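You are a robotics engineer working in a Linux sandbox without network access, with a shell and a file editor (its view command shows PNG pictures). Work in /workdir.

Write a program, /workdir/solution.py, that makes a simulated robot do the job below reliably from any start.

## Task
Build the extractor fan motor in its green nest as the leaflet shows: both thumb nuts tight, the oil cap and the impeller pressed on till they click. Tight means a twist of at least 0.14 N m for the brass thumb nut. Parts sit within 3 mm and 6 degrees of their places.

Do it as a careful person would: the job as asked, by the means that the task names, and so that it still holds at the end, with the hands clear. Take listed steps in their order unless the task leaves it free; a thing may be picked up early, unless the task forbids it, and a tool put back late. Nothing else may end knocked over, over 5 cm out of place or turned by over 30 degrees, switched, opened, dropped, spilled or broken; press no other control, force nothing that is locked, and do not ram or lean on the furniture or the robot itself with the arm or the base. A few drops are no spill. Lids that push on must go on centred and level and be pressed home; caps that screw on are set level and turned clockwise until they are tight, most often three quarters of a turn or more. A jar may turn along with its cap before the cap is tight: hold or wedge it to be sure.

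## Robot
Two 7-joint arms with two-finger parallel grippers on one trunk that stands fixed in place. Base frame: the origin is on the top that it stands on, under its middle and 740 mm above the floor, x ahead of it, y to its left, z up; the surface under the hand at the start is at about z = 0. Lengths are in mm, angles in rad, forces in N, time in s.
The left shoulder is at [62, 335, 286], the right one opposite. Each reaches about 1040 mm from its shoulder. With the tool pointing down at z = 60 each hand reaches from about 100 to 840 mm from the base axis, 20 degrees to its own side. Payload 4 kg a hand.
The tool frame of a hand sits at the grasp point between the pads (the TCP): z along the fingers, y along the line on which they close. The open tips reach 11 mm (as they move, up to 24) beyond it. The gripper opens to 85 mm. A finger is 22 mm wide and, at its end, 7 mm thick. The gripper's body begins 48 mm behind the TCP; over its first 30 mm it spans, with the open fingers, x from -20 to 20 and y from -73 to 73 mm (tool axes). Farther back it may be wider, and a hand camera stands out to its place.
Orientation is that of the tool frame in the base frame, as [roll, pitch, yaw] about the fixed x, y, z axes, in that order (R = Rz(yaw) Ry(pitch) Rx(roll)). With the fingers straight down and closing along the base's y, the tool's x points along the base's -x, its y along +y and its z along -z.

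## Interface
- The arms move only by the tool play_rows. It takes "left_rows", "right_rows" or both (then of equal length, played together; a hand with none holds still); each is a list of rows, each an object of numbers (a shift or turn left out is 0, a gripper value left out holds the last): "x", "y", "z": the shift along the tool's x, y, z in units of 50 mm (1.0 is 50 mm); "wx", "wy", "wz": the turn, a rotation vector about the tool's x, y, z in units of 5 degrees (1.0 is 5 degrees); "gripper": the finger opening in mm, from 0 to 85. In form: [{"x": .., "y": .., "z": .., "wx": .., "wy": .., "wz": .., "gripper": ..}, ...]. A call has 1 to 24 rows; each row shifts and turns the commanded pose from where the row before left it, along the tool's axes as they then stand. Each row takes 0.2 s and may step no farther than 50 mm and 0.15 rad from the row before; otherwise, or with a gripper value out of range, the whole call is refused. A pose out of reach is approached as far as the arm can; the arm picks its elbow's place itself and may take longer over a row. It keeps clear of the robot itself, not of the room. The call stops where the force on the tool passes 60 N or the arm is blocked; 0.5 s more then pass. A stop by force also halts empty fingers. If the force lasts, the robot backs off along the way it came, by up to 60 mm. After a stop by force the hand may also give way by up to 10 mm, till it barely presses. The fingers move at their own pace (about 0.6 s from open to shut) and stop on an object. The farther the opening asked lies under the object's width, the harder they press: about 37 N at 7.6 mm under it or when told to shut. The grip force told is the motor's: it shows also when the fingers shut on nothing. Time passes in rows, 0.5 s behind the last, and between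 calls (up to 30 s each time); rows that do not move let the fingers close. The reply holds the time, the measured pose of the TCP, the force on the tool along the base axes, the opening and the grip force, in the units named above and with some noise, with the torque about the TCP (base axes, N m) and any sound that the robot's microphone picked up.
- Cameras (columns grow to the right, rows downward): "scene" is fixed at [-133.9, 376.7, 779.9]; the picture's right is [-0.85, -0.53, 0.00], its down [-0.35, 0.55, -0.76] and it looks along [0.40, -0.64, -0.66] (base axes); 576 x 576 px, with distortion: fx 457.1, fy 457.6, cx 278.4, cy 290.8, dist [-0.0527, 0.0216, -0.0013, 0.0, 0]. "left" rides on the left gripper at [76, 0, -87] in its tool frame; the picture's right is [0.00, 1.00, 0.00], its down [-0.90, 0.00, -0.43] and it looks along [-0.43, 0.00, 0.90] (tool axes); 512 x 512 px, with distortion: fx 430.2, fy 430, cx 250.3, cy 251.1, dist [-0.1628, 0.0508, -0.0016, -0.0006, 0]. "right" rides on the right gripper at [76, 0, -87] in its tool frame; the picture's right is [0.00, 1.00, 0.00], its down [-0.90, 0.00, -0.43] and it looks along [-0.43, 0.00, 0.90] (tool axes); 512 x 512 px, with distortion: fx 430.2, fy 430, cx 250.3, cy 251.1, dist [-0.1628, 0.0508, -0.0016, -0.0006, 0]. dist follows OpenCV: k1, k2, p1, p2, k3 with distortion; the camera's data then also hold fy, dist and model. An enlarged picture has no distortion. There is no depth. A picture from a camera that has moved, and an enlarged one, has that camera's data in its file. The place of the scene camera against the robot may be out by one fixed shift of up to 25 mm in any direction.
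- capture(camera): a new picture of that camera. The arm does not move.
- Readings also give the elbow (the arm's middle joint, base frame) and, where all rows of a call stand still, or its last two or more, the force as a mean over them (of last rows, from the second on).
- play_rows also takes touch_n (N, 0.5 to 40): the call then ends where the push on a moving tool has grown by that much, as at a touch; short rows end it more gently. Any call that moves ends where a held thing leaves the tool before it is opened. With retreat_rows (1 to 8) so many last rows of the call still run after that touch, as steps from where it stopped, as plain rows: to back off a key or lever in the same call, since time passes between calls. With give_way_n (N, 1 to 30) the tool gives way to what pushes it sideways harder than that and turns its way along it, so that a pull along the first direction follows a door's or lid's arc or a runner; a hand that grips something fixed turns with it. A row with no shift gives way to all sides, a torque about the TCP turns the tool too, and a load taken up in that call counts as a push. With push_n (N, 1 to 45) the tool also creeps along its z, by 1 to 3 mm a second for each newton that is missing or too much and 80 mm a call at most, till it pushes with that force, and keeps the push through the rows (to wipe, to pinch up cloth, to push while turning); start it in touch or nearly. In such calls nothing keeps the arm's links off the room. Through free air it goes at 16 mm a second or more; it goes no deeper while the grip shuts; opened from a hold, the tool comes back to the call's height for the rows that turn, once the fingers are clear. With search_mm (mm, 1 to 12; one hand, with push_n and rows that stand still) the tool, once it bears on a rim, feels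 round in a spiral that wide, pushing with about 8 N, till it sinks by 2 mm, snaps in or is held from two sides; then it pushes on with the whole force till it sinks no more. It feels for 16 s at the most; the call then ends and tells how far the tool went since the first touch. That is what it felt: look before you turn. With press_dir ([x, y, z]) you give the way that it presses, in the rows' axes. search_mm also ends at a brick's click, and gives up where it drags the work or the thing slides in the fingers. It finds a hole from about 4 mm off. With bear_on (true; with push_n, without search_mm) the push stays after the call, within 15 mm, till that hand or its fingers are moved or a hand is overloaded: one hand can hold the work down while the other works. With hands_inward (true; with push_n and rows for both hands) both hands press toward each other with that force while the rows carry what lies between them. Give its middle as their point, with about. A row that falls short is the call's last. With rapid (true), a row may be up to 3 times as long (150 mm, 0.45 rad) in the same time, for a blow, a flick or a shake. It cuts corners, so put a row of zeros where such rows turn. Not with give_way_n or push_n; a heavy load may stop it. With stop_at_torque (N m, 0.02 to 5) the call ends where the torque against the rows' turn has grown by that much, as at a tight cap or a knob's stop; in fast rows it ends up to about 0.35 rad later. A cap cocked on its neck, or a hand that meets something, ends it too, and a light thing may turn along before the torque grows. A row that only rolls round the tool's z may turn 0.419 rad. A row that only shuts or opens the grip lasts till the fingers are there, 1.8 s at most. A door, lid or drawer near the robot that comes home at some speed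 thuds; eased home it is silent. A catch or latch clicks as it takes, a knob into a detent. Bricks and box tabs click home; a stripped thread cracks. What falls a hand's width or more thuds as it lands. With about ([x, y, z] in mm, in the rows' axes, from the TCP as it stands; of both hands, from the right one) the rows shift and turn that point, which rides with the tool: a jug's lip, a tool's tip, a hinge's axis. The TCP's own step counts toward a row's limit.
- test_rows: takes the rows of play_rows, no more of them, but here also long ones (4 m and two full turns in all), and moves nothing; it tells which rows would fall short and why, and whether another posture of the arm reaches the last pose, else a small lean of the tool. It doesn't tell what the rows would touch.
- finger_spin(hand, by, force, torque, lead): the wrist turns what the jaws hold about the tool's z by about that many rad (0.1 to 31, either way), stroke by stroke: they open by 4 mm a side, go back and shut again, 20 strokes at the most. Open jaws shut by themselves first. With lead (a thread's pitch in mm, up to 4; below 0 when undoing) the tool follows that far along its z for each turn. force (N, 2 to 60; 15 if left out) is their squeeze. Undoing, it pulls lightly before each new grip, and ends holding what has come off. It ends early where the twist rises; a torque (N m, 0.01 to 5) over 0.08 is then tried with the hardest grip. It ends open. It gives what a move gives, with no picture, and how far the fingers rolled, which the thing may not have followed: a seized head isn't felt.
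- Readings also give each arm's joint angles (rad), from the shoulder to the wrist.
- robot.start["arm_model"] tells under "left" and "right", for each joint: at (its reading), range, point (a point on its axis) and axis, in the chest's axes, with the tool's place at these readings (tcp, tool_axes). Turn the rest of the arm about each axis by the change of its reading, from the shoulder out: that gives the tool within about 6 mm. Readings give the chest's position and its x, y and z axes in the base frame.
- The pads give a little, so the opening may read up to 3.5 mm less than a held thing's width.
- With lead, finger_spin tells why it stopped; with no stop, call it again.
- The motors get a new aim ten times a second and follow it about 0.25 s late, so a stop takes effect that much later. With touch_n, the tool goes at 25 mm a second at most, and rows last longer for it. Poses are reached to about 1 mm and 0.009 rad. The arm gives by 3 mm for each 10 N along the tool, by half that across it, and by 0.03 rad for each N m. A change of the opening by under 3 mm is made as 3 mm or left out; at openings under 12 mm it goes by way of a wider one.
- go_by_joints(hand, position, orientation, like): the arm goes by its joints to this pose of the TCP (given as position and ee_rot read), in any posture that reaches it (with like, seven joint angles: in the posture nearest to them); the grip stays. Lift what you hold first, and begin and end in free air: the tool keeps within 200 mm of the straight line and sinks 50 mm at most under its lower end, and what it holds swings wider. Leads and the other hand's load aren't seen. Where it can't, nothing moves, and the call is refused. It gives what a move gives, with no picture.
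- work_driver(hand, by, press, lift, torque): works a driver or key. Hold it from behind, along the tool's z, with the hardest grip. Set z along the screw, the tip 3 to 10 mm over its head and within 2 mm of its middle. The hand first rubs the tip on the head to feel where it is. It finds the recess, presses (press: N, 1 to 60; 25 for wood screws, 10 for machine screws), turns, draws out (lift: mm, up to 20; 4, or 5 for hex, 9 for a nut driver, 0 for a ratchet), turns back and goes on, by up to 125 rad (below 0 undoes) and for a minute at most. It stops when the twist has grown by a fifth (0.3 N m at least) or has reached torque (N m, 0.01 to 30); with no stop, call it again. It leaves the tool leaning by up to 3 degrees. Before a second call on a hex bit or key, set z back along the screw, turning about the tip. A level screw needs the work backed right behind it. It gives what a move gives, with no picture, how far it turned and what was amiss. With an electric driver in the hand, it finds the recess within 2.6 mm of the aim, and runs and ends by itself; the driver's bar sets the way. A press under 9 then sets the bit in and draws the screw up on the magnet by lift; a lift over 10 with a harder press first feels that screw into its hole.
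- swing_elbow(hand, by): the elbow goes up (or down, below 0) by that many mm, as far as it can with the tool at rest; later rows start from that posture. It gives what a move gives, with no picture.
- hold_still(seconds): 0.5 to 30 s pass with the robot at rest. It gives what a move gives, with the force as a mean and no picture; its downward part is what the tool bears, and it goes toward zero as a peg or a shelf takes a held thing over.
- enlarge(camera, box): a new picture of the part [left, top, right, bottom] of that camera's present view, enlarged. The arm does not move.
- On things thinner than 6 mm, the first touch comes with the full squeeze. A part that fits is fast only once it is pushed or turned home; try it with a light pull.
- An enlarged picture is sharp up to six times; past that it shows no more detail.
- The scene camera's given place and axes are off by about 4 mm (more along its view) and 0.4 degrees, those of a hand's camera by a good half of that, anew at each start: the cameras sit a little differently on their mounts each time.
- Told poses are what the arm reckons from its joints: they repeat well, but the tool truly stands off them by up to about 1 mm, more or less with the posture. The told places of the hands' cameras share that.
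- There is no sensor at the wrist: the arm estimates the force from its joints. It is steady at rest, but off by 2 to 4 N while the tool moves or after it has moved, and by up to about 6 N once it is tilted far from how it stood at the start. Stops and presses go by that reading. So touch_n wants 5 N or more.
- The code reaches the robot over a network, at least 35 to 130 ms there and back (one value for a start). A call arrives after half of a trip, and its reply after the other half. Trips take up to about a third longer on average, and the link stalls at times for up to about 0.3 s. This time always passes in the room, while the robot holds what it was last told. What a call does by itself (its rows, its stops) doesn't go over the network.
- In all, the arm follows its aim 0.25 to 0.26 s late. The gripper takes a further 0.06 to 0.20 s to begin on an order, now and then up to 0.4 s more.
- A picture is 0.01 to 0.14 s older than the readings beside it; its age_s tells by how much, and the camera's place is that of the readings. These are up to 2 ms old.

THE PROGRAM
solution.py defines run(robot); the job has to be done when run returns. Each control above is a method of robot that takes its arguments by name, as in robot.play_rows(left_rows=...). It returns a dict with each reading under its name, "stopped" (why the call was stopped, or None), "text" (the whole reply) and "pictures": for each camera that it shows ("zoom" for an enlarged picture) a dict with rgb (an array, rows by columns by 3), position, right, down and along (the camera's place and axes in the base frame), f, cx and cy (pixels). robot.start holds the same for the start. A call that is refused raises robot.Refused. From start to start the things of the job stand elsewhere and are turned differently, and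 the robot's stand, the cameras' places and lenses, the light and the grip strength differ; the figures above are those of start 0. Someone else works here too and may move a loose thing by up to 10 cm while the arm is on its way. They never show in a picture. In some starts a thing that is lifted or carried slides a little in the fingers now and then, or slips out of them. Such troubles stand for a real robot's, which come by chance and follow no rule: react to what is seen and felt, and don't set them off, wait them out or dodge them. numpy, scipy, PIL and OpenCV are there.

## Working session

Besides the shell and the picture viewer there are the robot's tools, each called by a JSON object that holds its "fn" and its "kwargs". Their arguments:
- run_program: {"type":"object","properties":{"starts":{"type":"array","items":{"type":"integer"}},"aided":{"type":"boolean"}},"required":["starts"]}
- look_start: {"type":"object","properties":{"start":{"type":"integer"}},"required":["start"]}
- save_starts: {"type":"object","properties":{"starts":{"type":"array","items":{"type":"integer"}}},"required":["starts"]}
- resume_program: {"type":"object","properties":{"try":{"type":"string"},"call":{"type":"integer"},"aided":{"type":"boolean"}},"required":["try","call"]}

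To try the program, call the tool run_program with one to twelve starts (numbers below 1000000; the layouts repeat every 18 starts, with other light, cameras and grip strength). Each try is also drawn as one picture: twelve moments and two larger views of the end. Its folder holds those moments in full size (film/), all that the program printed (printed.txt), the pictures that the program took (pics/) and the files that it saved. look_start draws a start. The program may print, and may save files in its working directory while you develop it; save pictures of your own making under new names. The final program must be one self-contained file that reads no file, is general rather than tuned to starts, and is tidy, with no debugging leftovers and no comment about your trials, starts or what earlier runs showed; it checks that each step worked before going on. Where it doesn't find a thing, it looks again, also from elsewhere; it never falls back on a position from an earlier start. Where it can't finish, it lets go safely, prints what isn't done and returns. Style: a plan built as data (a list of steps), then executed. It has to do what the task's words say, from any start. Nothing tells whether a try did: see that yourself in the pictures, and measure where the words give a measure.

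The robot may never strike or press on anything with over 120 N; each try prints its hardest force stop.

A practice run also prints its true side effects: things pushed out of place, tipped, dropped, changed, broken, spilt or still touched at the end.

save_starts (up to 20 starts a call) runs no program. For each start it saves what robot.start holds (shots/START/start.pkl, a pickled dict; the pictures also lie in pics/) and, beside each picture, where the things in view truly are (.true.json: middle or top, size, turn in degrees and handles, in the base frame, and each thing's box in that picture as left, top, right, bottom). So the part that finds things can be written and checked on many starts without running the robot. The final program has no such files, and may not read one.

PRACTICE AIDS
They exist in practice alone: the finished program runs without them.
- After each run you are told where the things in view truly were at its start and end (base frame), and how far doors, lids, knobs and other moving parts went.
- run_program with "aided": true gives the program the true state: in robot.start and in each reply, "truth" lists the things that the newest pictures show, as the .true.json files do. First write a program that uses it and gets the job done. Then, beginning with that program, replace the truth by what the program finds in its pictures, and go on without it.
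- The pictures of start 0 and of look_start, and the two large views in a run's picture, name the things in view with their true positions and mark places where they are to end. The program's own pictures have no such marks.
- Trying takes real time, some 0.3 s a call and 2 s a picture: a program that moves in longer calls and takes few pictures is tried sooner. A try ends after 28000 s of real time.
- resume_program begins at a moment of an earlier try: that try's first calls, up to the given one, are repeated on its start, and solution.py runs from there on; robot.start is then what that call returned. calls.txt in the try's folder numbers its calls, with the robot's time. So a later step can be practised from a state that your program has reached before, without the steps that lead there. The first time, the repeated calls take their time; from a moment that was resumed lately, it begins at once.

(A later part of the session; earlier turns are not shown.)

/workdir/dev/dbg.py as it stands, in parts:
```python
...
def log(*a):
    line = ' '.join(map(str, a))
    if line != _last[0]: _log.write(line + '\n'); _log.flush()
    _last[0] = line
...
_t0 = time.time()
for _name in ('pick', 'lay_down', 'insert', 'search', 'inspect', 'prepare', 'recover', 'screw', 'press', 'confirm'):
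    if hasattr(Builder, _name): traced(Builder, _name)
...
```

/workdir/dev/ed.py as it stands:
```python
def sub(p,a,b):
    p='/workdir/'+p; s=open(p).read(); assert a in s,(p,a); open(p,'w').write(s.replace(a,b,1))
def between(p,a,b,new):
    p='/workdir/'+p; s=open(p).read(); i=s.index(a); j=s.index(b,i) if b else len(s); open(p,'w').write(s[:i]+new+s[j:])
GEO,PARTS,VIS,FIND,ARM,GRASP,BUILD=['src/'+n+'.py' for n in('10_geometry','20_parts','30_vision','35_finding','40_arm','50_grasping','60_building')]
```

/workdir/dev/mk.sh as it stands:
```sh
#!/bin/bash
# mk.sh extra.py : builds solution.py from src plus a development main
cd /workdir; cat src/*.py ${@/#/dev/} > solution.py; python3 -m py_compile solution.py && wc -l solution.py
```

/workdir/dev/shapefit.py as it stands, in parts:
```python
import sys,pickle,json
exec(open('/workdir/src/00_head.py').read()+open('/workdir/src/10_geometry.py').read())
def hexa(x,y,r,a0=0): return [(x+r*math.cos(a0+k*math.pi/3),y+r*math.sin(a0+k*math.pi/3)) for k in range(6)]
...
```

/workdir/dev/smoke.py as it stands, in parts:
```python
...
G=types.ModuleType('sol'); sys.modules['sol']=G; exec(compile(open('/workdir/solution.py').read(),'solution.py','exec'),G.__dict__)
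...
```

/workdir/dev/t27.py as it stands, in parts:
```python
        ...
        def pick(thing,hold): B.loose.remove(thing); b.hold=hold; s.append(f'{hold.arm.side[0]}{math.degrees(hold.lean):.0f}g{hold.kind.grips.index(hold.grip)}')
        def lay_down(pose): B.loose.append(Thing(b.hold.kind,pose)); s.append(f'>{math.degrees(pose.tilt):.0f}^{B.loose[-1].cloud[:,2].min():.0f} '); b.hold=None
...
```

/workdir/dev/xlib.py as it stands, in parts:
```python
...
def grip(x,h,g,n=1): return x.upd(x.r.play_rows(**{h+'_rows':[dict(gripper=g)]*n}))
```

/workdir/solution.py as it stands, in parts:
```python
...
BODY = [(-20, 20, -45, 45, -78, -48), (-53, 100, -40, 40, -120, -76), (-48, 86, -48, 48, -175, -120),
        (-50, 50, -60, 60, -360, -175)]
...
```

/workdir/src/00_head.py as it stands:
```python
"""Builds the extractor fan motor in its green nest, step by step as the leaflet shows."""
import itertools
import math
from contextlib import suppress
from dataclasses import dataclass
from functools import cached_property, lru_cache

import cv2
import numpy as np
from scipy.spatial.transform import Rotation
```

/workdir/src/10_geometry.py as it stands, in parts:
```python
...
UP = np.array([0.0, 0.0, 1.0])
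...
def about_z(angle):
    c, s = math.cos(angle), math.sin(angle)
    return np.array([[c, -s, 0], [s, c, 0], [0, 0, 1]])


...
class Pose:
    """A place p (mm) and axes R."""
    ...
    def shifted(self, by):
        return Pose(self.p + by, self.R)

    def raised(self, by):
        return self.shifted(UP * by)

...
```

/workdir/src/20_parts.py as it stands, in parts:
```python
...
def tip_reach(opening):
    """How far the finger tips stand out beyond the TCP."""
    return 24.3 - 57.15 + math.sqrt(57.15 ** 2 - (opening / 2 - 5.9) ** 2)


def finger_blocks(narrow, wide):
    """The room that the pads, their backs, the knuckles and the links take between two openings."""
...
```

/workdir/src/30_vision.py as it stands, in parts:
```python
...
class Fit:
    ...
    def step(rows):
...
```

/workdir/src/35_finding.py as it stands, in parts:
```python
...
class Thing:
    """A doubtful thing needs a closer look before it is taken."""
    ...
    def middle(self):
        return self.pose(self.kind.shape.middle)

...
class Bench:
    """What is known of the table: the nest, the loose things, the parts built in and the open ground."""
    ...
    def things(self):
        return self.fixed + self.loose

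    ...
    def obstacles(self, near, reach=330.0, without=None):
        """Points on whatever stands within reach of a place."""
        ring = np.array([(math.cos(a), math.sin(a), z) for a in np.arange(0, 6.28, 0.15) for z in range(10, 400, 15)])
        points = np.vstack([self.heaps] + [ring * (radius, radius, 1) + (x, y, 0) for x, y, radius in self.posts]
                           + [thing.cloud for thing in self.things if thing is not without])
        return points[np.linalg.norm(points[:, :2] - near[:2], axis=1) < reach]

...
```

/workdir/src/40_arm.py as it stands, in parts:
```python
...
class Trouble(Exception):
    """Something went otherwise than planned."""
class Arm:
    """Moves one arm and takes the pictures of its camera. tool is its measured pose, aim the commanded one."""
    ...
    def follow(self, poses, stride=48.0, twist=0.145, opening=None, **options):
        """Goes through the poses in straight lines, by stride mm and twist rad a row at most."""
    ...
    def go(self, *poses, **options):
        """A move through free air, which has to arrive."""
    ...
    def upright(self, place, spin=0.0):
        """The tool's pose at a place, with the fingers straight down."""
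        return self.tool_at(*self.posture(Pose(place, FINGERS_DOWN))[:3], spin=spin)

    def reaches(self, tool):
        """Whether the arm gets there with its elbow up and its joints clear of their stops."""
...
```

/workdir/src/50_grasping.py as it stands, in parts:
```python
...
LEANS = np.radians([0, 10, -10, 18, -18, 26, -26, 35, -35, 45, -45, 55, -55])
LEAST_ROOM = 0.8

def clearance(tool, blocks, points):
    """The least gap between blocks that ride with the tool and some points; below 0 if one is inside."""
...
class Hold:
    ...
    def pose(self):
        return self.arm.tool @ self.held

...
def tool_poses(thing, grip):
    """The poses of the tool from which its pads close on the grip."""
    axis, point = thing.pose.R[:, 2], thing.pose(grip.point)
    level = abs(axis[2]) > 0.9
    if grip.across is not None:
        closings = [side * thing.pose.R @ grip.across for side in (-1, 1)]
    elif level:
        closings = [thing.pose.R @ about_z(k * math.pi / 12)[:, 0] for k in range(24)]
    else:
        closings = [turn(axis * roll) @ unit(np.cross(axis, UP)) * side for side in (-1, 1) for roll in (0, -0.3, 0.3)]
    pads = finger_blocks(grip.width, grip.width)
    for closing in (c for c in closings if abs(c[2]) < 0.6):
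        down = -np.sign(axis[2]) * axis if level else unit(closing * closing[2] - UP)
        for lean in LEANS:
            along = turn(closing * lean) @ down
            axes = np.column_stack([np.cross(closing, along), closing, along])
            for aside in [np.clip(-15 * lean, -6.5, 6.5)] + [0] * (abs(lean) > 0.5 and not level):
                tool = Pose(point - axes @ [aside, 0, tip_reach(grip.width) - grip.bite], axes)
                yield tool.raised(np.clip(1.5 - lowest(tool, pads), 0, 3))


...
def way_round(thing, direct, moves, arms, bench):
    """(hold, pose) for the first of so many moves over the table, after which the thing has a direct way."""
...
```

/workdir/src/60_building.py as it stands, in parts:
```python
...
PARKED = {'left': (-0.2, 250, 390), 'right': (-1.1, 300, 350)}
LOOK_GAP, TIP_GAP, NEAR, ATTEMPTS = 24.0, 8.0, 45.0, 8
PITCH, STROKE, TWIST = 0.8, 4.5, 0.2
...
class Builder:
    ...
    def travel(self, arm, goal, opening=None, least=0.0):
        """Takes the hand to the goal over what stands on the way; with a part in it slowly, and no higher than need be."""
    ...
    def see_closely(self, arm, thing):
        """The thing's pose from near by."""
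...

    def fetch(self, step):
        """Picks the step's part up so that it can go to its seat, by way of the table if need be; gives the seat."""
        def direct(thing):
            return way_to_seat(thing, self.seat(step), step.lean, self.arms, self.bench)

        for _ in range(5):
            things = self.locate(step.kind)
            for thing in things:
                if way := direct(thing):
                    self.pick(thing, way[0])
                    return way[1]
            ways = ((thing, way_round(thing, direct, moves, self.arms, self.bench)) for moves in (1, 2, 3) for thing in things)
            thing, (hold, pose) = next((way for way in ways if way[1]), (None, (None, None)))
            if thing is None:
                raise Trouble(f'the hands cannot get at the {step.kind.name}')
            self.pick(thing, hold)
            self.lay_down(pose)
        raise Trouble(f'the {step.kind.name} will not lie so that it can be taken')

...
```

```bash
cd /workdir && cat > dev/x.py <<'EOF'
from ed import *
sub(GRASP,"""            for aside in [np.clip(-15 * lean, -6.5, 6.5)] + [0] * (abs(lean) > 0.5 and not level):""","""            at_corner = np.clip(-15 * lean, -6.5, 6.5)
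            for aside in (at_corner,) if level or abs(lean) < 0.5 else (at_corner, 0):""")
EOF
cd dev && python3 x.py && OMP_NUM_THREADS=1 timeout 570 python3 t27.py 3 | cut -c1-150
```

```text
studded bracket 96 r96g3>90^0 l35g3>0^10 r0g0 (5s) | r96g3>90^0 r55g3>0^8 r0g0 (6s)
studded bracket -96 r96g3>90^0 r55g3>0^8 r0g0 (7s) | FAIL [384. -89.   6.] gap 4 picks 0 (1s)
lower bush 90 r100g0>90^0 l55g0>0^5 r0g0 (4s) | r90g2>90^0 r55g0>0^0 r0g0 (6s)
lower bush 70 r60g0>0^2 r0g0 (3s) | FAIL [298. -73.   8.] gap 7 picks 0 (1s)
lower bush 180 r145g0>90^9 r55g0>0^5 r0g0 (8s) | r145g0>90^9 r55g0>0^5 r0g0 (8s)
field coil 90 r55g1>0^0 r0g0 (1s) | r90g1>90^0 r55g1>0^2 r0g0 (3s)
field coil -109 r109g1>90^0 r55g1>0^0 r0g0 (2s) | r109g1>90^0 r55g1>0^0 r0g0 (3s)
rotor 90 r55g0 (0s) | r35g0 (1s)
rotor 100 r119g1>90^0 r55g0 (3s) | r55g0 (0s)
spacer 90 FAIL [ 325. -180.    6.] gap 10 picks 0 (2s) | r90g0>90^0 l35g0>0^9 r0g0 (4s)
bridge bracket 90 r90g1>90^0 l55g1>0^2 r0g0 (3s) | r55g1>0^2 r0g0 (1s)
bridge bracket 80 r54g1>0^8 r0g0 (1s) | l45g1>0^2 r0g0 (2s)
bridge bracket 180 r180g0>180^0 r145g1>90^7 r55g1>0^8 r0g0 (16s) | r145g1>90^7 r55g1>0^2 r0g0 (5s)
first thumb nut 90 r90g0>90^0 l55g0>0^3 r0g0 (4s) | r90g2>90^0 r45g0>0^0 r0g0 (6s)
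first thumb nut 180 r145g0>90^8 r55g0>0^0 r0g0 (9s) | r125g0>90^5 r55g0>0^3 r0g0 (10s)
felt ring 90 r55g0>0^8 r0g0 (2s) | l35g0>0^9 l0g0 (1s)
oil cap 90 r55g0>0^6 r0g0 (2s) | r55g0>0^1 r0g0 (2s)
oil cap 180 r145g0>90^6 r55g0>0^6 r0g0 (7s) | r145g0>90^7 r55g0>0^1 r0g0 (8s)
```

```bash
cd /workdir && cat > dev/x.py <<'EOF'
from ed import *
sub(GRASP,"for aside in (at_corner,) if level or abs(lean) < 0.5 else (at_corner, 0):","for aside in (at_corner,) if level else (at_corner, 0) if lean else (0, -7, 7):")
sub('src/00_head.py',"from scipy.spatial.transform","from scipy.spatial import KDTree\nfrom scipy.spatial.transform")
open('/workdir/'+GRASP,'a').write('''

def way_to_drag(thing, arms, bench):
    """(arm, tool, shift) for finger tips that press on the thing's top and draw it out into the open; or None."""
    cloud, points = thing.cloud, bench.obstacles(thing.middle, without=thing)
    beside, blocks = KDTree(points[points[:, 2] > cloud[:, 2].min() + 2]), finger_blocks(TIP_GAP, TIP_GAP) + BODY
    top = cloud[cloud[:, 2] > cloud[:, 2].max() - 0.6].mean(0)

    def freedom(shift):
        return sum(math.log(0.5 + min(25, beside.query(cloud + share * shift)[0].min())) for share in np.linspace(0.1, 1, 10))

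    shifts = sorted((35 * about_z(k * math.pi / 8)[:, 0] for k in range(16)), key=freedom, reverse=True)
    for shift, aside, arm, spin in itertools.product(shifts[:4], (0, -7, 7), arms, (0, 0.5, -0.5, 1, -1, 1.5, -1.5, 2.2, -2.2)):
        tool = arm.upright(top + UP * tip_reach(TIP_GAP), spin) @ Pose((aside, TIP_GAP / 2 + 3, 0))
        way = [tool.shifted(share * shift) for share in np.linspace(0, 1, 5)]
        if all(arm.reaches(pose) and clearance(pose, blocks, points) > LEAST_ROOM for pose in way):
            return arm, tool, shift
    return None
''')
sub(GRASP,"LEAST_ROOM = 0.8","LEAST_ROOM, TIP_GAP = 0.8, 8.0")
sub(BUILD,"LOOK_GAP, TIP_GAP, NEAR, ATTEMPTS = 24.0, 8.0, 45.0, 8","LOOK_GAP, NEAR, ATTEMPTS = 24.0, 45.0, 8")
between(BUILD,"            ways = ((thing, way_round","        raise Trouble(f'the {step.kind.name} will not lie",'''            for moves, thing in itertools.product((1, 2, 3), things):
                if way := way_round(thing, direct, moves, self.arms, self.bench):
                    self.pick(thing, way[0])
                    self.lay_down(way[1])
                    break
            else:
                self.drag(things[0])
''')
sub(BUILD,"    def fetch(self, step):",'''    def drag(self, thing):
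        """Draws a thing that the fingers can't get round away from its neighbours."""
        way = way_to_drag(thing, self.arms, self.bench)
        if way is None:
            raise Trouble(f'the hands cannot get at the {thing.kind.name}')
        arm, tool, shift = way
        self.travel(arm, tool.raised(45), TIP_GAP)
        before, thing.pose = thing.middle, self.see_closely(arm, thing)
        tool = tool.shifted(thing.middle - before)
        arm.go(tool.raised(8))
        thing.doubtful = True
        arm.follow([tool.raised(-4)], stride=2.0, touch_n=6)
        arm.follow([arm.aim.shifted(shift)], stride=3.0, push_n=7)
        thing.pose = thing.pose.shifted(0.75 * shift)
        arm.go(arm.tool.raised(40), stride=12.0)

    def fetch(self, step):''')
sub(BUILD,"        for _ in range(5):\n            things = self.locate","        for _ in range(6):\n            things = self.locate")
sub('dev/dbg.py',"'search', 'inspect', ","'search', 'inspect', 'drag', ")
EOF
cd dev && python3 x.py && cat > drops.py <<'EOF'

# ---- forced drops
_D = {'rate': 0.6, 'armed': False, 'done': set()}
_insert, _play = Builder.insert, Arm.play
def insert(self, step, seat):
    rng = _D.setdefault('rng', np.random.default_rng(int(self.arms[0].lens.rgb.sum())))
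    _D['armed'] = step.name not in _D['done'] and rng.random() < _D['rate'] and self.hold
    _D['done'].add(step.name)
    return _insert(self, step, seat)
def play(self, rows, **options):
    hold, rng = _D['armed'], _D.get('rng')
    if not hold or options: return _play(self, rows, **options)
    _D['armed'] = False
    k = min(max(0, len(rows) - 3), int(rng.random() * 1.15 * len(rows)))
    rows = [dict(r) for r in rows[:k + 3]]; rows[max(0, k - 1)]['gripper'] = min(85.0, hold.grip.width + 8)
    _play(self, rows)
    r = _play(self, [{'gripper': float(hold.grip.shut)}])
    log('   forced drop', k, len(rows))
    return {**r, 'stopped': 'forced drop'}
Builder.insert, Arm.play = insert, play
EOF
cat > smoke_more.py <<'EOF'
def identify(self,kind,views,centre,reach):
    for t in world:
        if t.kind is kind and np.abs(t.middle-centre)[:2].max()<reach and t.middle[2]<40 and not any(np.linalg.norm(o.middle-t.middle)<8 for o in self.things): self.loose.append(G.Thing(kind,t.pose)); return True
    return False
G.Bench.identify=identify; G.Bench.changes=lambda s,n:[n+50]
EOF
cd .. && dev/mk.sh dbg.py full.py drops.py && time python3 dev/smoke.py 16 2 0.01
```

```text
2109 solution.py
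!! lower bush: the fingers did not close on the bronze bush as they should
!! lower bush: the fingers did not close on the bronze bush as they should
!! lower bush: the fingers did not close on the bronze bush as they should
!! lower bush: the fingers did not close on the bronze bush as they should
!! lower bush: the fingers did not close on the bronze bush as they should
!! lower bush: the fingers did not close on the bronze bush as they should
!! Stopped: the lower bush could not be built in.
!! Not built in: lower bush, stator core, field coil, rotor, spacer, bridge bracket, first thumb nut, second t
Stopped: the lower bush could not be built in.
Not built in: lower bush, stator core, field coil, rotor, spacer, bridge bracket, first th
real	0m11.140s
user	0m11.271s
sys	0m0.051s
```

```bash
cd /workdir && ls && wc -l src/*.py dev/*.py && cat dev/mk.sh
```

```text
__pycache__
dev
pics
runs
shots
solution.py
src
start0
tmp
    13 src/00_head.py
   273 src/10_geometry.py
   199 src/20_parts.py
   217 src/30_vision.py
   334 src/35_finding.py
   182 src/40_arm.py
   214 src/50_grasping.py
   513 src/60_building.py
     6 dev/brief.py
    58 dev/bundle.py
   108 dev/dbg.py
    20 dev/drops.py
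    14 dev/e1.py
     4 dev/e10.py
    17 dev/e2.py
    20 dev/e3.py
    26 dev/e4.py
    26 dev/e5.py
    26 dev/e6.py
    29 dev/e7.py
     6 dev/e8.py
    13 dev/e9.py
     5 dev/ed.py
    15 dev/fits.py
    36 dev/full.py
   101 dev/lib.py
    16 dev/mont.py
    14 dev/sf1.py
    19 dev/sf2.py
    21 dev/sf3.py
    27 dev/sf4.py
   141 dev/shapefit.py
    53 dev/smoke.py
     5 dev/smoke_more.py
     9 dev/t1.py
     5 dev/t10.py
    10 dev/t11.py
     6 dev/t12.py
     7 dev/t13.py
     6 dev/t14.py
     3 dev/t15.py
     7 dev/t16.py
    10 dev/t17.py
     8 dev/t18.py
    10 dev/t19.py
     7 dev/t2.py
    12 dev/t20.py
    15 dev/t21.py
     8 dev/t22.py
    17 dev/t23.py
    14 dev/t24.py
     2 dev/t25.py
     9 dev/t26.py
    24 dev/t27.py
    40 dev/t3.py
    33 dev/t4.py
     6 dev/t5.py
    15 dev/t6.py
     2 dev/t7.py
     7 dev/t8.py
    31 dev/t9.py
    51 dev/x.py
   140 dev/xlib.py
  3285 total
#!/bin/bash
# mk.sh extra.py : builds solution.py from src plus a development main
cd /workdir; cat src/*.py ${@/#/dev/} > solution.py; python3 -m py_compile solution.py && wc -l solution.py
```

```bash
cd /workdir && cat src/00_head.py src/10_geometry.py src/20_parts.py
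```

```text
"""Builds the extractor fan motor in its green nest, step by step as the leaflet shows."""
import itertools
import math
from contextlib import suppress
from dataclasses import dataclass
from functools import cached_property, lru_cache

import cv2
import numpy as np
from scipy.spatial import KDTree
from scipy.spatial.transform import Rotation


# ---------------------------------------------------------------- geometry

UP = np.array([0.0, 0.0, 1.0])


def unit(v):
    v = np.asarray(v, float)
    return v / np.maximum(np.linalg.norm(v, axis=-1, keepdims=True), 1e-9)


def wrap(angle, period=2 * math.pi):
    return (angle + period / 2) % period - period / 2


def turn(vector):
    return Rotation.from_rotvec(vector).as_matrix()


def turn_of(matrix):
    return Rotation.from_matrix(matrix).as_rotvec()


def about_y(angle):
    c, s = math.cos(angle), math.sin(angle)
    return np.array([[c, 0, s], [0, 1, 0], [-s, 0, c]])


def about_z(angle):
    c, s = math.cos(angle), math.sin(angle)
    return np.array([[c, -s, 0], [s, c, 0], [0, 0, 1]])


def swing(a, b):
    """The shortest turn that takes direction a to direction b."""
    axis = np.cross(a, b)
    if np.linalg.norm(axis) < 1e-6 and np.dot(a, b) < 0:
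        axis = np.cross(a, [1.0, 0.3, 0.1])
    return turn(unit(axis) * math.acos(np.clip(np.dot(a, b), -1, 1)))


def all_round(count):
    """Directions spread evenly over the sphere."""
    z, angle = np.linspace(1, -1, count), np.arange(count) * math.pi * (3 - math.sqrt(5))
    return np.column_stack([np.sqrt(1 - z * z) * np.cos(angle), np.sqrt(1 - z * z) * np.sin(angle), z])


class Pose:
    """A place p (mm) and axes R."""

    def __init__(self, p=(0, 0, 0), R=None):
        self.p = np.array(p, float)
        self.R = np.eye(3) if R is None else R

    def __matmul__(self, other):
        return Pose(self.R @ other.p + self.p, self.R @ other.R)

    def __call__(self, points):
        return np.asarray(points, float) @ self.R.T + self.p

    def inverse(self):
        back = np.linalg.inv(self.R)
        return Pose(-back @ self.p, back)

    def shifted(self, by):
        return Pose(self.p + by, self.R)

    def raised(self, by):
        return self.shifted(UP * by)

    @property
    def yaw(self):
        level = swing(self.R[:, 2], UP) @ self.R
        return math.atan2(level[1, 0], level[0, 0])

    @property
    def tilt(self):
        return math.acos(np.clip(self.R[2, 2], -1, 1))


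def standing(x, y, z=0.0, yaw=0.0):
    return Pose((x, y, z), about_z(yaw))


# ---------------------------------------------------------------- solids

def line_samples(a, b, pitch):
    a, b = np.array(a, float), np.array(b, float)
    n = max(1, round(np.linalg.norm(b - a) / pitch))
    share = (np.arange(n) + 0.5)[:, None] / n
    return np.hstack([a + share * (b - a), np.tile(unit(b - a), (n, 1))])


class Region:
    """A flat figure with a quick test for points well inside it."""

    def __init__(self, outline):
        self.outline = np.array(outline, float)
        self.grain = max(0.04, np.ptp(self.outline, axis=0).max() / 1500)
        self.origin = self.outline.min(0) - 3 * self.grain

    @cached_property
    def mask(self):
        corners = (self.outline - self.origin) / self.grain
        mask = np.zeros(corners.max(0).astype(int)[::-1] + 5, np.uint8)
        cv2.fillPoly(mask, [np.round(corners * 16).astype(np.int32)], 1, shift=4)
        return cv2.erode(mask, np.ones((5, 5), np.uint8)) > 0

    def holds(self, a, b):
        i = np.clip((a - self.origin[0]) / self.grain + 0.5, 0, self.mask.shape[1] - 1)
        j = np.clip((b - self.origin[1]) / self.grain + 0.5, 0, self.mask.shape[0] - 1)
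        return self.mask[j.astype(int), i.astype(int)]


class Lathe:
    """A turned solid, given by its (radius, height) profile; plain lists corners that show no edge."""

    def __init__(self, profile, x=0.0, y=0.0, plain=()):
        self.profile, self.centre, self.plain = np.array(profile, float), np.array([x, y, 0.0]), plain
        r, z = self.profile.T
        self.low = self.centre + [-r.max(), -r.max(), z.min()]
        self.high = self.centre + [r.max(), r.max(), z.max()]
        self.region = Region(np.where(self.profile[:, :1] == 0, self.profile - [1, 0], self.profile))

    def holds(self, points):
        d = points - self.centre
        return self.region.holds(np.hypot(d[:, 0], d[:, 1]), d[:, 2])

    def edges(self, pitch):
        found = []
        for k, (r, z) in enumerate(self.profile):
            if r > 0 and k not in self.plain:
                a = np.linspace(0, 2 * math.pi, max(8, round(2 * math.pi * r / pitch)), endpoint=False)
                c, s = np.cos(a), np.sin(a)
                found.append(np.column_stack([r * c, r * s, z + 0 * a, -s, c, 0 * a]) + [*self.centre, 0, 0, 0])
        return found

    def outlines(self, eye, pitch):
        """The lines along which the round walls turn away from the eye."""
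        found = []
        d = eye - self.centre
        for (r, z0), (r1, z1) in zip(self.profile, self.profile[1:]):
            if r > 0 and r == r1 and z1 > z0 and math.hypot(d[0], d[1]) > 1.2 * r:
                for side in (-1, 1):
                    a = math.atan2(d[1], d[0]) + side * math.acos(r / math.hypot(d[0], d[1]))
                    foot = self.centre + [r * math.cos(a), r * math.sin(a), 0]
                    found.append(line_samples(foot + UP * z0, foot + UP * z1, pitch))
        return found


class Roller:
    """A round bar along x, of which only the outline shows."""

    def __init__(self, half_length, y, z, radius):
        self.centre, self.radius = np.array([0.0, y, z]), radius
        self.low, self.high = (self.centre + side * np.array([half_length, radius, radius]) for side in (-1, 1))

    def holds(self, points):
        d = points - self.centre
        return (np.abs(d[:, 0]) < self.high[0]) & (np.hypot(d[:, 1], d[:, 2]) < self.radius - 0.08)

    def edges(self, pitch):
        return []

    def outlines(self, eye, pitch):
        aside = self.radius * unit(np.cross(eye - self.centre, (1, 0, 0)))
        end = self.high * (1, 0, 0)
        return [line_samples(middle - end, middle + end, pitch) for middle in (self.centre + aside, self.centre - aside)]


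class Prism:
    """A flat outline drawn up from z0 to z1."""

    def __init__(self, outline, z0, z1, uprights=True):
        self.region, self.uprights = Region(outline), uprights
        self.low = np.append(self.region.outline.min(0), z0)
        self.high = np.append(self.region.outline.max(0), z1)

    def holds(self, points):
        between = (points[:, 2] > self.low[2] + 0.08) & (points[:, 2] < self.high[2] - 0.08)
        return between & self.region.holds(points[:, 0], points[:, 1])

    def edges(self, pitch):
        found, corners = [], self.region.outline
        for a, b in zip(corners, np.roll(corners, -1, 0)):
            found += [line_samples([*a, z], [*b, z], pitch) for z in (self.low[2], self.high[2])]
            if self.uprights:
                found.append(line_samples([*a, self.low[2]], [*a, self.high[2]], pitch))
        return found

    def outlines(self, eye, pitch):
        return []


def box(x0, x1, y0, y1, z0, z1, uprights=True):
    return Prism([(x0, y0), (x1, y0), (x1, y1), (x0, y1)], z0, z1, uprights)


def mirrored(half):
    """A whole outline from its half at x > 0."""
    return list(half) + [(-x, y) for x, y in half[::-1]]


class Shape:
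    """Solids less hollows. It knows which of its edges an eye can see.

    lines are further edges; cores are solids that hide things but show no edges; screens hide other things only.
    """

    def __init__(self, solids, hollows=(), lines=(), cores=(), screens=(), pitch=1.0):
        self.solids, self.hollows, self.lines, self.pitch = list(solids), list(hollows), lines, pitch
        self.bulk = self.solids + list(cores)
        ends = np.reshape(lines, (-1, 3))
        self.low = np.vstack([s.low for s in self.bulk] + [ends]).min(0)
        self.high = np.vstack([s.high for s in self.bulk] + [ends]).max(0)
        self.middle = (self.low + self.high) / 2
        self.cover = Shape(self.bulk + list(screens)) if screens else self

    def holds(self, points):
        inside = np.zeros(len(points), bool)
        for solid in self.bulk:
            inside |= solid.holds(points)
        for hollow in self.hollows:
            inside &= ~hollow.holds(points)
        return inside

    @cached_property
    def edges(self):
        found = [e for s in self.solids + self.hollows for e in s.edges(self.pitch)]
        return np.vstack(found + [line_samples(a, b, self.pitch) for a, b in self.lines])

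    @cached_property
    def lumps(self):
        """Point sets whose convex hulls make up the shape, roughly."""
        lumps = [np.vstack(edges)[:, :3] for solid in self.bulk if (edges := solid.edges(3.0))]
        return lumps + ([np.reshape(self.lines, (-1, 3))] if self.lines else [])

    @cached_property
    def cloud(self):
        """Points on the edges and through the inside, for keeping clear of the shape."""
        inner = [np.stack(np.meshgrid(*(np.linspace(a + 0.2, b - 0.2, 1 + math.ceil((b - a) / 6))
                                        for a, b in zip(s.low, s.high))), -1).reshape(-1, 3) for s in self.bulk]
        grid = np.vstack(inner)
        points = np.vstack([grid[self.holds(grid)], self.samples(np.array([1e3, 0, 0]))[:, :3]])
        return points[np.unique(np.round(points / 1.8), axis=0, return_index=True)[1]]

    def samples(self, eye):
        """Rows of (point, direction) on the edges and outlines, hidden ones too."""
        return np.vstack([self.edges] + [e for s in self.solids for e in s.outlines(eye, self.pitch)])

    def showing(self, eye):
        """The samples that the shape itself does not hide."""
        samples = self.samples(eye)
        return samples[~self.hides(samples[:, :3], eye) & ~self.holds(samples[:, :3])]

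    def hides(self, points, eye):
        rays = eye - points
        length = np.linalg.norm(rays, axis=1)
        rays = rays / length[:, None] + 1e-9
        hidden = np.zeros(len(points), bool)
        for solid in self.bulk:
            a, b = (solid.low - points) / rays, (solid.high - points) / rays
            enter = np.maximum(np.minimum(a, b).max(1), 0.3)
            leave = np.minimum(np.maximum(a, b).min(1), length)
            hit = np.flatnonzero((leave > enter) & ~hidden)
            if len(hit):
                steps = np.linspace(0.01, 0.98, 14) ** 1.5
                t = enter[hit, None] + steps * (leave - enter)[hit, None]
                probes = (points[hit, None] + t[..., None] * rays[hit, None]).reshape(-1, 3)
                inside = solid.holds(probes)
                for hollow in self.hollows:
                    inside &= ~hollow.holds(probes)
                hidden[hit] = inside.reshape(len(hit), -1).any(1)
        return hidden
# ---------------------------------------------------------------- the parts
# Each part's origin lies at its foot, on its axis. The nest's x runs along the studs, its y toward the posts.

STUD_X, STUD_TOP, SHAFT_TOP = 32.0, 71.0, 95.0


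def nest_shape():
    solids = [box(-67.75, 67.75, -34.8, 59.65, 1.2, 8, uprights=False)]
    pocket = [(22.3, -15.25), (46.1, -15.25), (46.1, 15.25), (22.3, 15.25),
              (22.3, 9.5), (41, 9.5), (41, -9.5), (22.3, -9.5)]
    bolt = [(4.4 * math.sin(k * math.pi / 3), 4.4 * math.cos(k * math.pi / 3)) for k in range(6)]
    for side in (-1, 1):
        solids.append(Lathe([(0, 10), (4.95, 10), (4.95, 34.7), (0, 34.7)], side * 33, 36, plain=(1,)))
        solids.append(Prism([(side * x, y) for x, y in pocket], 10, 17.5))
        solids += [Prism(np.add(bolt, (side * 58, y)), 10, 12.5) for y in (-25, 50)]
    return Shape(solids, pitch=1.8)


def bracket_shape():
    solids = [Lathe([(6.4, 3), (8.85, 3), (8.85, 11.8), (7.3, 11.8), (6.4, 10.7)])]
    for side in (-1, 1):
        solids += [box(side * 8.6, side * 39.85, -8.8, 8.8, 0.1, 9, uprights=False),
                   Lathe([(0, 9), (6.92, 9), (6.92, 24.9), (6.23, 25.9), (0, 25.9)], side * STUD_X),
                   Lathe([(0, 25.9), (2.4, 25.9), (2.4, 69.6), (1.5, STUD_TOP), (0, STUD_TOP)], side * STUD_X, plain=(2,))]
    return Shape(solids, cores=[box(-9, 9, -8.8, 8.8, 0, 3)], pitch=1.2)


def core_shape():
    half = [(36.3, -20), (39, -17), (39, 42.6), (36.3, 45), (21, 45),
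            (21, 40), (27, 40), (27, 30), (21, 30), (21, 20)]
    holes = [Lathe([(0, -0.4), (r, -0.4), (r, 0), (r, 16), (r, 16.4), (0, 16.4)], x, plain=(1, 4))
             for r, x in ((14.5, 0), (2.83, STUD_X), (2.83, -STUD_X))]
    return Shape([Prism(mirrored(half), 0, 16)], holes, pitch=1.5)


def coil_shape():
    solids = [Roller(14, y, z, 4) for y in (-7.7, 7.7) for z in (6.4, 27.8)]
    for side in (-1, 1):
        solids += [box(side * 18.26, side * 20.12, -12.6, 12.6, 0.3, 33.8),
                   box(side * 20.12, side * 26.27, -4.25, 4.25, 9.8, 23.2),
                   box(side * 17.95, side * 18.9, 15, 24.7, 14.5, 19, uprights=False)]
    return Shape(solids, cores=[box(-17, 17, -11, 11, 6, 28), box(-17, 17, -8, 8, 3, 31)], pitch=1.2)


def rotor_shape():
    return Shape([Lathe([(0, 0), (2, 0), (3, 1), (3, 17), (0, 17)], plain=(1, 3)),
                  Lathe([(0, 17), (11.5, 17), (13.05, 18.3), (13.05, 20), (13.95, 20), (13.95, 36), (13.05, 36),
                         (13.05, 37.7), (11.5, 39), (0, 39)], plain=(3, 6)),
                  Lathe([(0, 39), (3, 39), (3, 94), (2, SHAFT_TOP), (0, SHAFT_TOP)])])


def bridge_shape():
    solids = [Lathe([(6.4, 14), (11.82, 14), (11.82, 27), (7.32, 27), (6.4, 26)])]
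    for side in (-1, 1):
        solids += [Lathe([(2.95, 0), (7.9, 0), (7.9, 19), (2.95, 19)], side * STUD_X),
                   box(side * 9, side * 28, -6.55, 6.55, 11.8, 18.6, uprights=False)]
    return Shape(solids)


def impeller_shape():
    blade = np.array([(7.3, -3.5, 1.6), (22.1, -10.5, 1.6), (32.1, -14.2, 1.9), (41.15, -9, 4.1), (42.2, 0, 6.5),
                      (40.95, 10, 9.1), (32.7, 14.5, 11), (24.3, 12.4, 11.5), (7.2, 3.75, 11.2)])
    blades = [blade @ about_z(k * 2 * math.pi / 5).T for k in range(5)]
    hub = Lathe([(0, 0), (9, 0), (9, 12.7), (9, 22.4), (7.5, 24), (0, 24)], plain=(1,))
    return Shape([hub], lines=[pair for b in blades for pair in zip(b, b[1:])],
                 screens=[Prism(b[:, :2], 2, 11) for b in blades])


def ring_shape(*profile, plain=()):
    return Shape([Lathe(profile, plain=plain)], pitch=0.7)


@dataclass(eq=False)
class Grip:
    """Pads close on a width round point, along across (None: any way square to the axis); tips go bite beyond it."""
    point: tuple
    width: float
    bite: float
    across: tuple = None
    soft: bool = False

    @property
    def shut(self):
        """The opening to ask for: a firm grip, or a light one on a soft thing."""
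        return max(0.0, self.width - (3 if self.soft else 8))


@dataclass
class Tint:
    """Ranges of a colour against the table's: hue in degrees (0 is red, 90 yellow), the others as logarithms."""
    hue: tuple
    strength: tuple
    brightness: tuple

    def matches(self, red, green, blue):
        colour = math.degrees(math.atan2(green - blue, red - green)), math.hypot(green - blue, red - green), green
        return all(low <= value <= high for value, (low, high) in zip(colour, (self.hue, self.strength, self.brightness)))


@dataclass(eq=False)
class Kind:
    """folds counts the like positions round the axis (0: round); rests are the tilts at which it can lie by itself;
    brass marks points whose colour tells the front from the back."""
    name: str
    shape: Shape
    folds: int
    tint: Tint
    grips: tuple = ()
    rests: tuple = (0,)
    count: int = 1
    brass: list = None

    @property
    def size(self):
        return np.linalg.norm(self.shape.high - self.shape.low)

    def resting(self, fall):
        axes = turn([fall, 0, 0])
        middle = axes @ self.shape.middle
        return Pose((-middle[0], -middle[1], -(self.shape.edges[:, :3] @ axes[2]).min()) if fall else (0, 0, 0), axes)


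GREY = Tint((-180, 180), (0, 0.13), (-0.8, 0.6))
SIDE, OVER = math.pi / 2, math.pi
X, Y, Z = (1, 0, 0), (0, 1, 0), (0, 0, 1)

NEST = Kind('nest', nest_shape(), 1, Tint((135, 180), (0.12, 0.7), (-1, 0)))
BLOCK = Kind('rotor block', Shape([box(-25, 25, -25, 25, 0, 20)], pitch=1.5), 4, Tint((35, 62), (0.2, 0.6), (-0.7, 0.1)))
BRACKET = Kind('studded bracket', bracket_shape(), 2, GREY,
               (Grip((0, 0, 6), 17.9, 4, Y), Grip((STUD_X, 0, 19), 13.9, 6), Grip((-STUD_X, 0, 19), 13.9, 6),
                Grip((0, 0, 5), 79.8, 3.5, X)), (0, SIDE))
CORE = Kind('stator core', core_shape(), 1, GREY,
            (Grip((0, 0, 9), 40, 6, Y), Grip((0, 10, 9), 78, 6, X), Grip((0, 5, 8), 16, 8, Z)))
COIL = Kind('field coil', coil_shape(), 1, Tint((-160, -85), (0.16, 1.1), (-1.3, 0.2)),
            (Grip((0, 0, 29), 40.1, 4.8, X), Grip((0, 0, 17), 52.5, 5, X), Grip((0, 0, 20), 23.6, 8, Y), Grip((0, 0, 17), 30, 6, Z)),
            (0, SIDE), brass=[(x, y, 18) for x in (-18.5, 18.5) for y in (19, 21, 23)])
ROTOR = Kind('rotor', rotor_shape(), 0, GREY, (Grip((0, 0, 62), 6, 10), Grip((0, 0, 28), 28, 6)), (SIDE,))
BRIDGE = Kind('bridge bracket', bridge_shape(), 2, GREY,
              (Grip((0, 0, 21.5), 23.6, 5.5), Grip((0, 0, 11), 79.7, 5, X), Grip((0, 0, 20.5), 13, 4, Z)), (0, SIDE, OVER))
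IMPELLER = Kind('impeller', impeller_shape(), 5, GREY, (Grip((0, 0, 18), 18, 4.5),), (0, OVER))
BUSH = Kind('bronze bush', ring_shape((3.25, 0), (5.1, 0), (6.1, 1), (6.1, 9.1), (9, 9.1), (9, 16.65),
                                      (8.73, 17), (4.46, 17), (3.25, 15.8)),
            0, Tint((35, 64), (0.25, 1), (-0.9, 0.5)),
            (Grip((0, 0, 13), 17.9, 3.2), Grip((0, 0, 5), 12.2, 3), Grip((0, 0, 8.5), 17, 5, Z)), (0, SIDE, 1.22, OVER), 2)
SPACER = Kind('shaft spacer', ring_shape((3.35, 0), (5.75, 0), (6.02, 0.2), (6.02, 9.65), (5.75, 10), (4.17, 10), (3.35, 9.15)),
              0, Tint((-20, 22), (0.25, 1.5), (-1.8, -0.2)),
              (Grip((0, 0, 6), 12, 4), Grip((0, 0, 5), 10, 4, Z)), (0, SIDE))
FELT = Kind('felt ring', ring_shape((3.45, 0), (8.6, 0), (8.83, 0.2), (8.83, 7.55), (8.58, 8), (4.28, 8), (3.45, 7.1)),
            0, Tint((40, 125), (0.03, 0.2), (-0.15, 0.5)),
            (Grip((0, 0, 4.5), 17.6, 2.8, soft=True), Grip((0, 0, 4), 8, 5, Z, soft=True)), (0, SIDE))
NUT = Kind('thumb nut', ring_shape((2.9, 0), (6, 0), (6, 8), (10.06, 8.2), (10.06, 19), (9.97, 19), (9.97, 19.6),
                                   (9.71, 20), (3.15, 20), (2.9, 19.5), plain=(4, 5)),
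           0, Tint((64, 98), (0.22, 1.1), (-0.7, 0.7)),
           (Grip((0, 0, 15), 20, 4.5), Grip((0, 0, 4), 12, 3), Grip((0, 0, 10), 20, 5, Z)), (0, SIDE, OVER), 2)
CAP = Kind('oil cap', ring_shape((9.3, 0), (12.5, 0), (12.5, 18.7), (12.24, 19), (3.95, 19), (3.7, 18.7),
                                 (3.7, 17.3), (9.3, 17.3)),
           0, Tint((-180, 180), (0, 0.13), (-1.8, -0.4)),
           (Grip((0, 0, 12.5), 24.8, 5.5), Grip((0, 0, 9.5), 19, 6, Z)), (0, SIDE, OVER))
SHAFT_END = Kind('shaft end', Shape([Lathe([(0, 80), (3, 80), (3, 94), (2, SHAFT_TOP), (0, SHAFT_TOP)], plain=(1,))], pitch=0.3), 0, GREY)
KINDS = (NEST, BLOCK, CORE, IMPELLER, COIL, BRACKET, BRIDGE, ROTOR, CAP, NUT, BUSH, FELT, SPACER)


# ---------------------------------------------------------------- the gripper, in tool axes
# Blocks are (x0, x1, y0, y1, z0, z1).

BODY = [(-20, 20, -45, 45, -78, -48), (-53, 100, -40, 40, -120, -76), (-48, 86, -48, 48, -175, -120),
        (-50, 50, -60, 60, -360, -175)]


def tip_reach(opening):
    """How far the finger tips stand out beyond the TCP."""
    return 24.3 - 57.15 + math.sqrt(57.15 ** 2 - (opening / 2 - 5.9) ** 2)


def finger_blocks(narrow, wide):
    """The room that the pads, their backs, the knuckles and the links take between two openings."""
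    a, b, far, near = narrow / 2, wide / 2, tip_reach(narrow), tip_reach(wide)
    one = [(-11, 11, a, b + 7, near - 37.5, far), (-8, 8, a + 6, b + 13.5, near - 45, far - 6.5),
           (-17.5, 17.5, a, b + 18, near - 56, far - 39), (-13.5, 13.5, a + 14, b + 33, near - 62, far - 43),
           (-20, 20, min(a, 8), max(b + 33, 62), -80, far - 56)]
    return one + [(x0, x1, -y1, -y0, z0, z1) for x0, x1, y0, y1, z0, z1 in one]


@lru_cache(maxsize=32)
def fingers_shape(opening):
    grown = np.array(finger_blocks(opening, opening)) + 0.5 * np.array([-1, 1, -1, 1, -1, 1])
    return Shape([box(*block) for block in grown])


def pads_shape(opening):
    """The edges of the two pads that the hand's own camera sees."""
    tip, lines = tip_reach(opening), []
    for side in (-1, 1):
        face, seam, back = (side * (opening / 2 + d) for d in (0.2, 1.75, 6.87))
        root = tip - 37.55
        lines += [((11, back, root + 1), (11, back, tip - 5)), ((11, seam, root + 1), (11, seam, tip - 5)),
                  ((11, seam, root), (11, back, root)), ((10, seam, root), (7, seam, root)),
                  ((-11, face, tip - 5), (-11, face, root + 4)), ((-7, face, tip), (7, face, tip))]
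    return Shape([], lines=lines, pitch=0.6)
```

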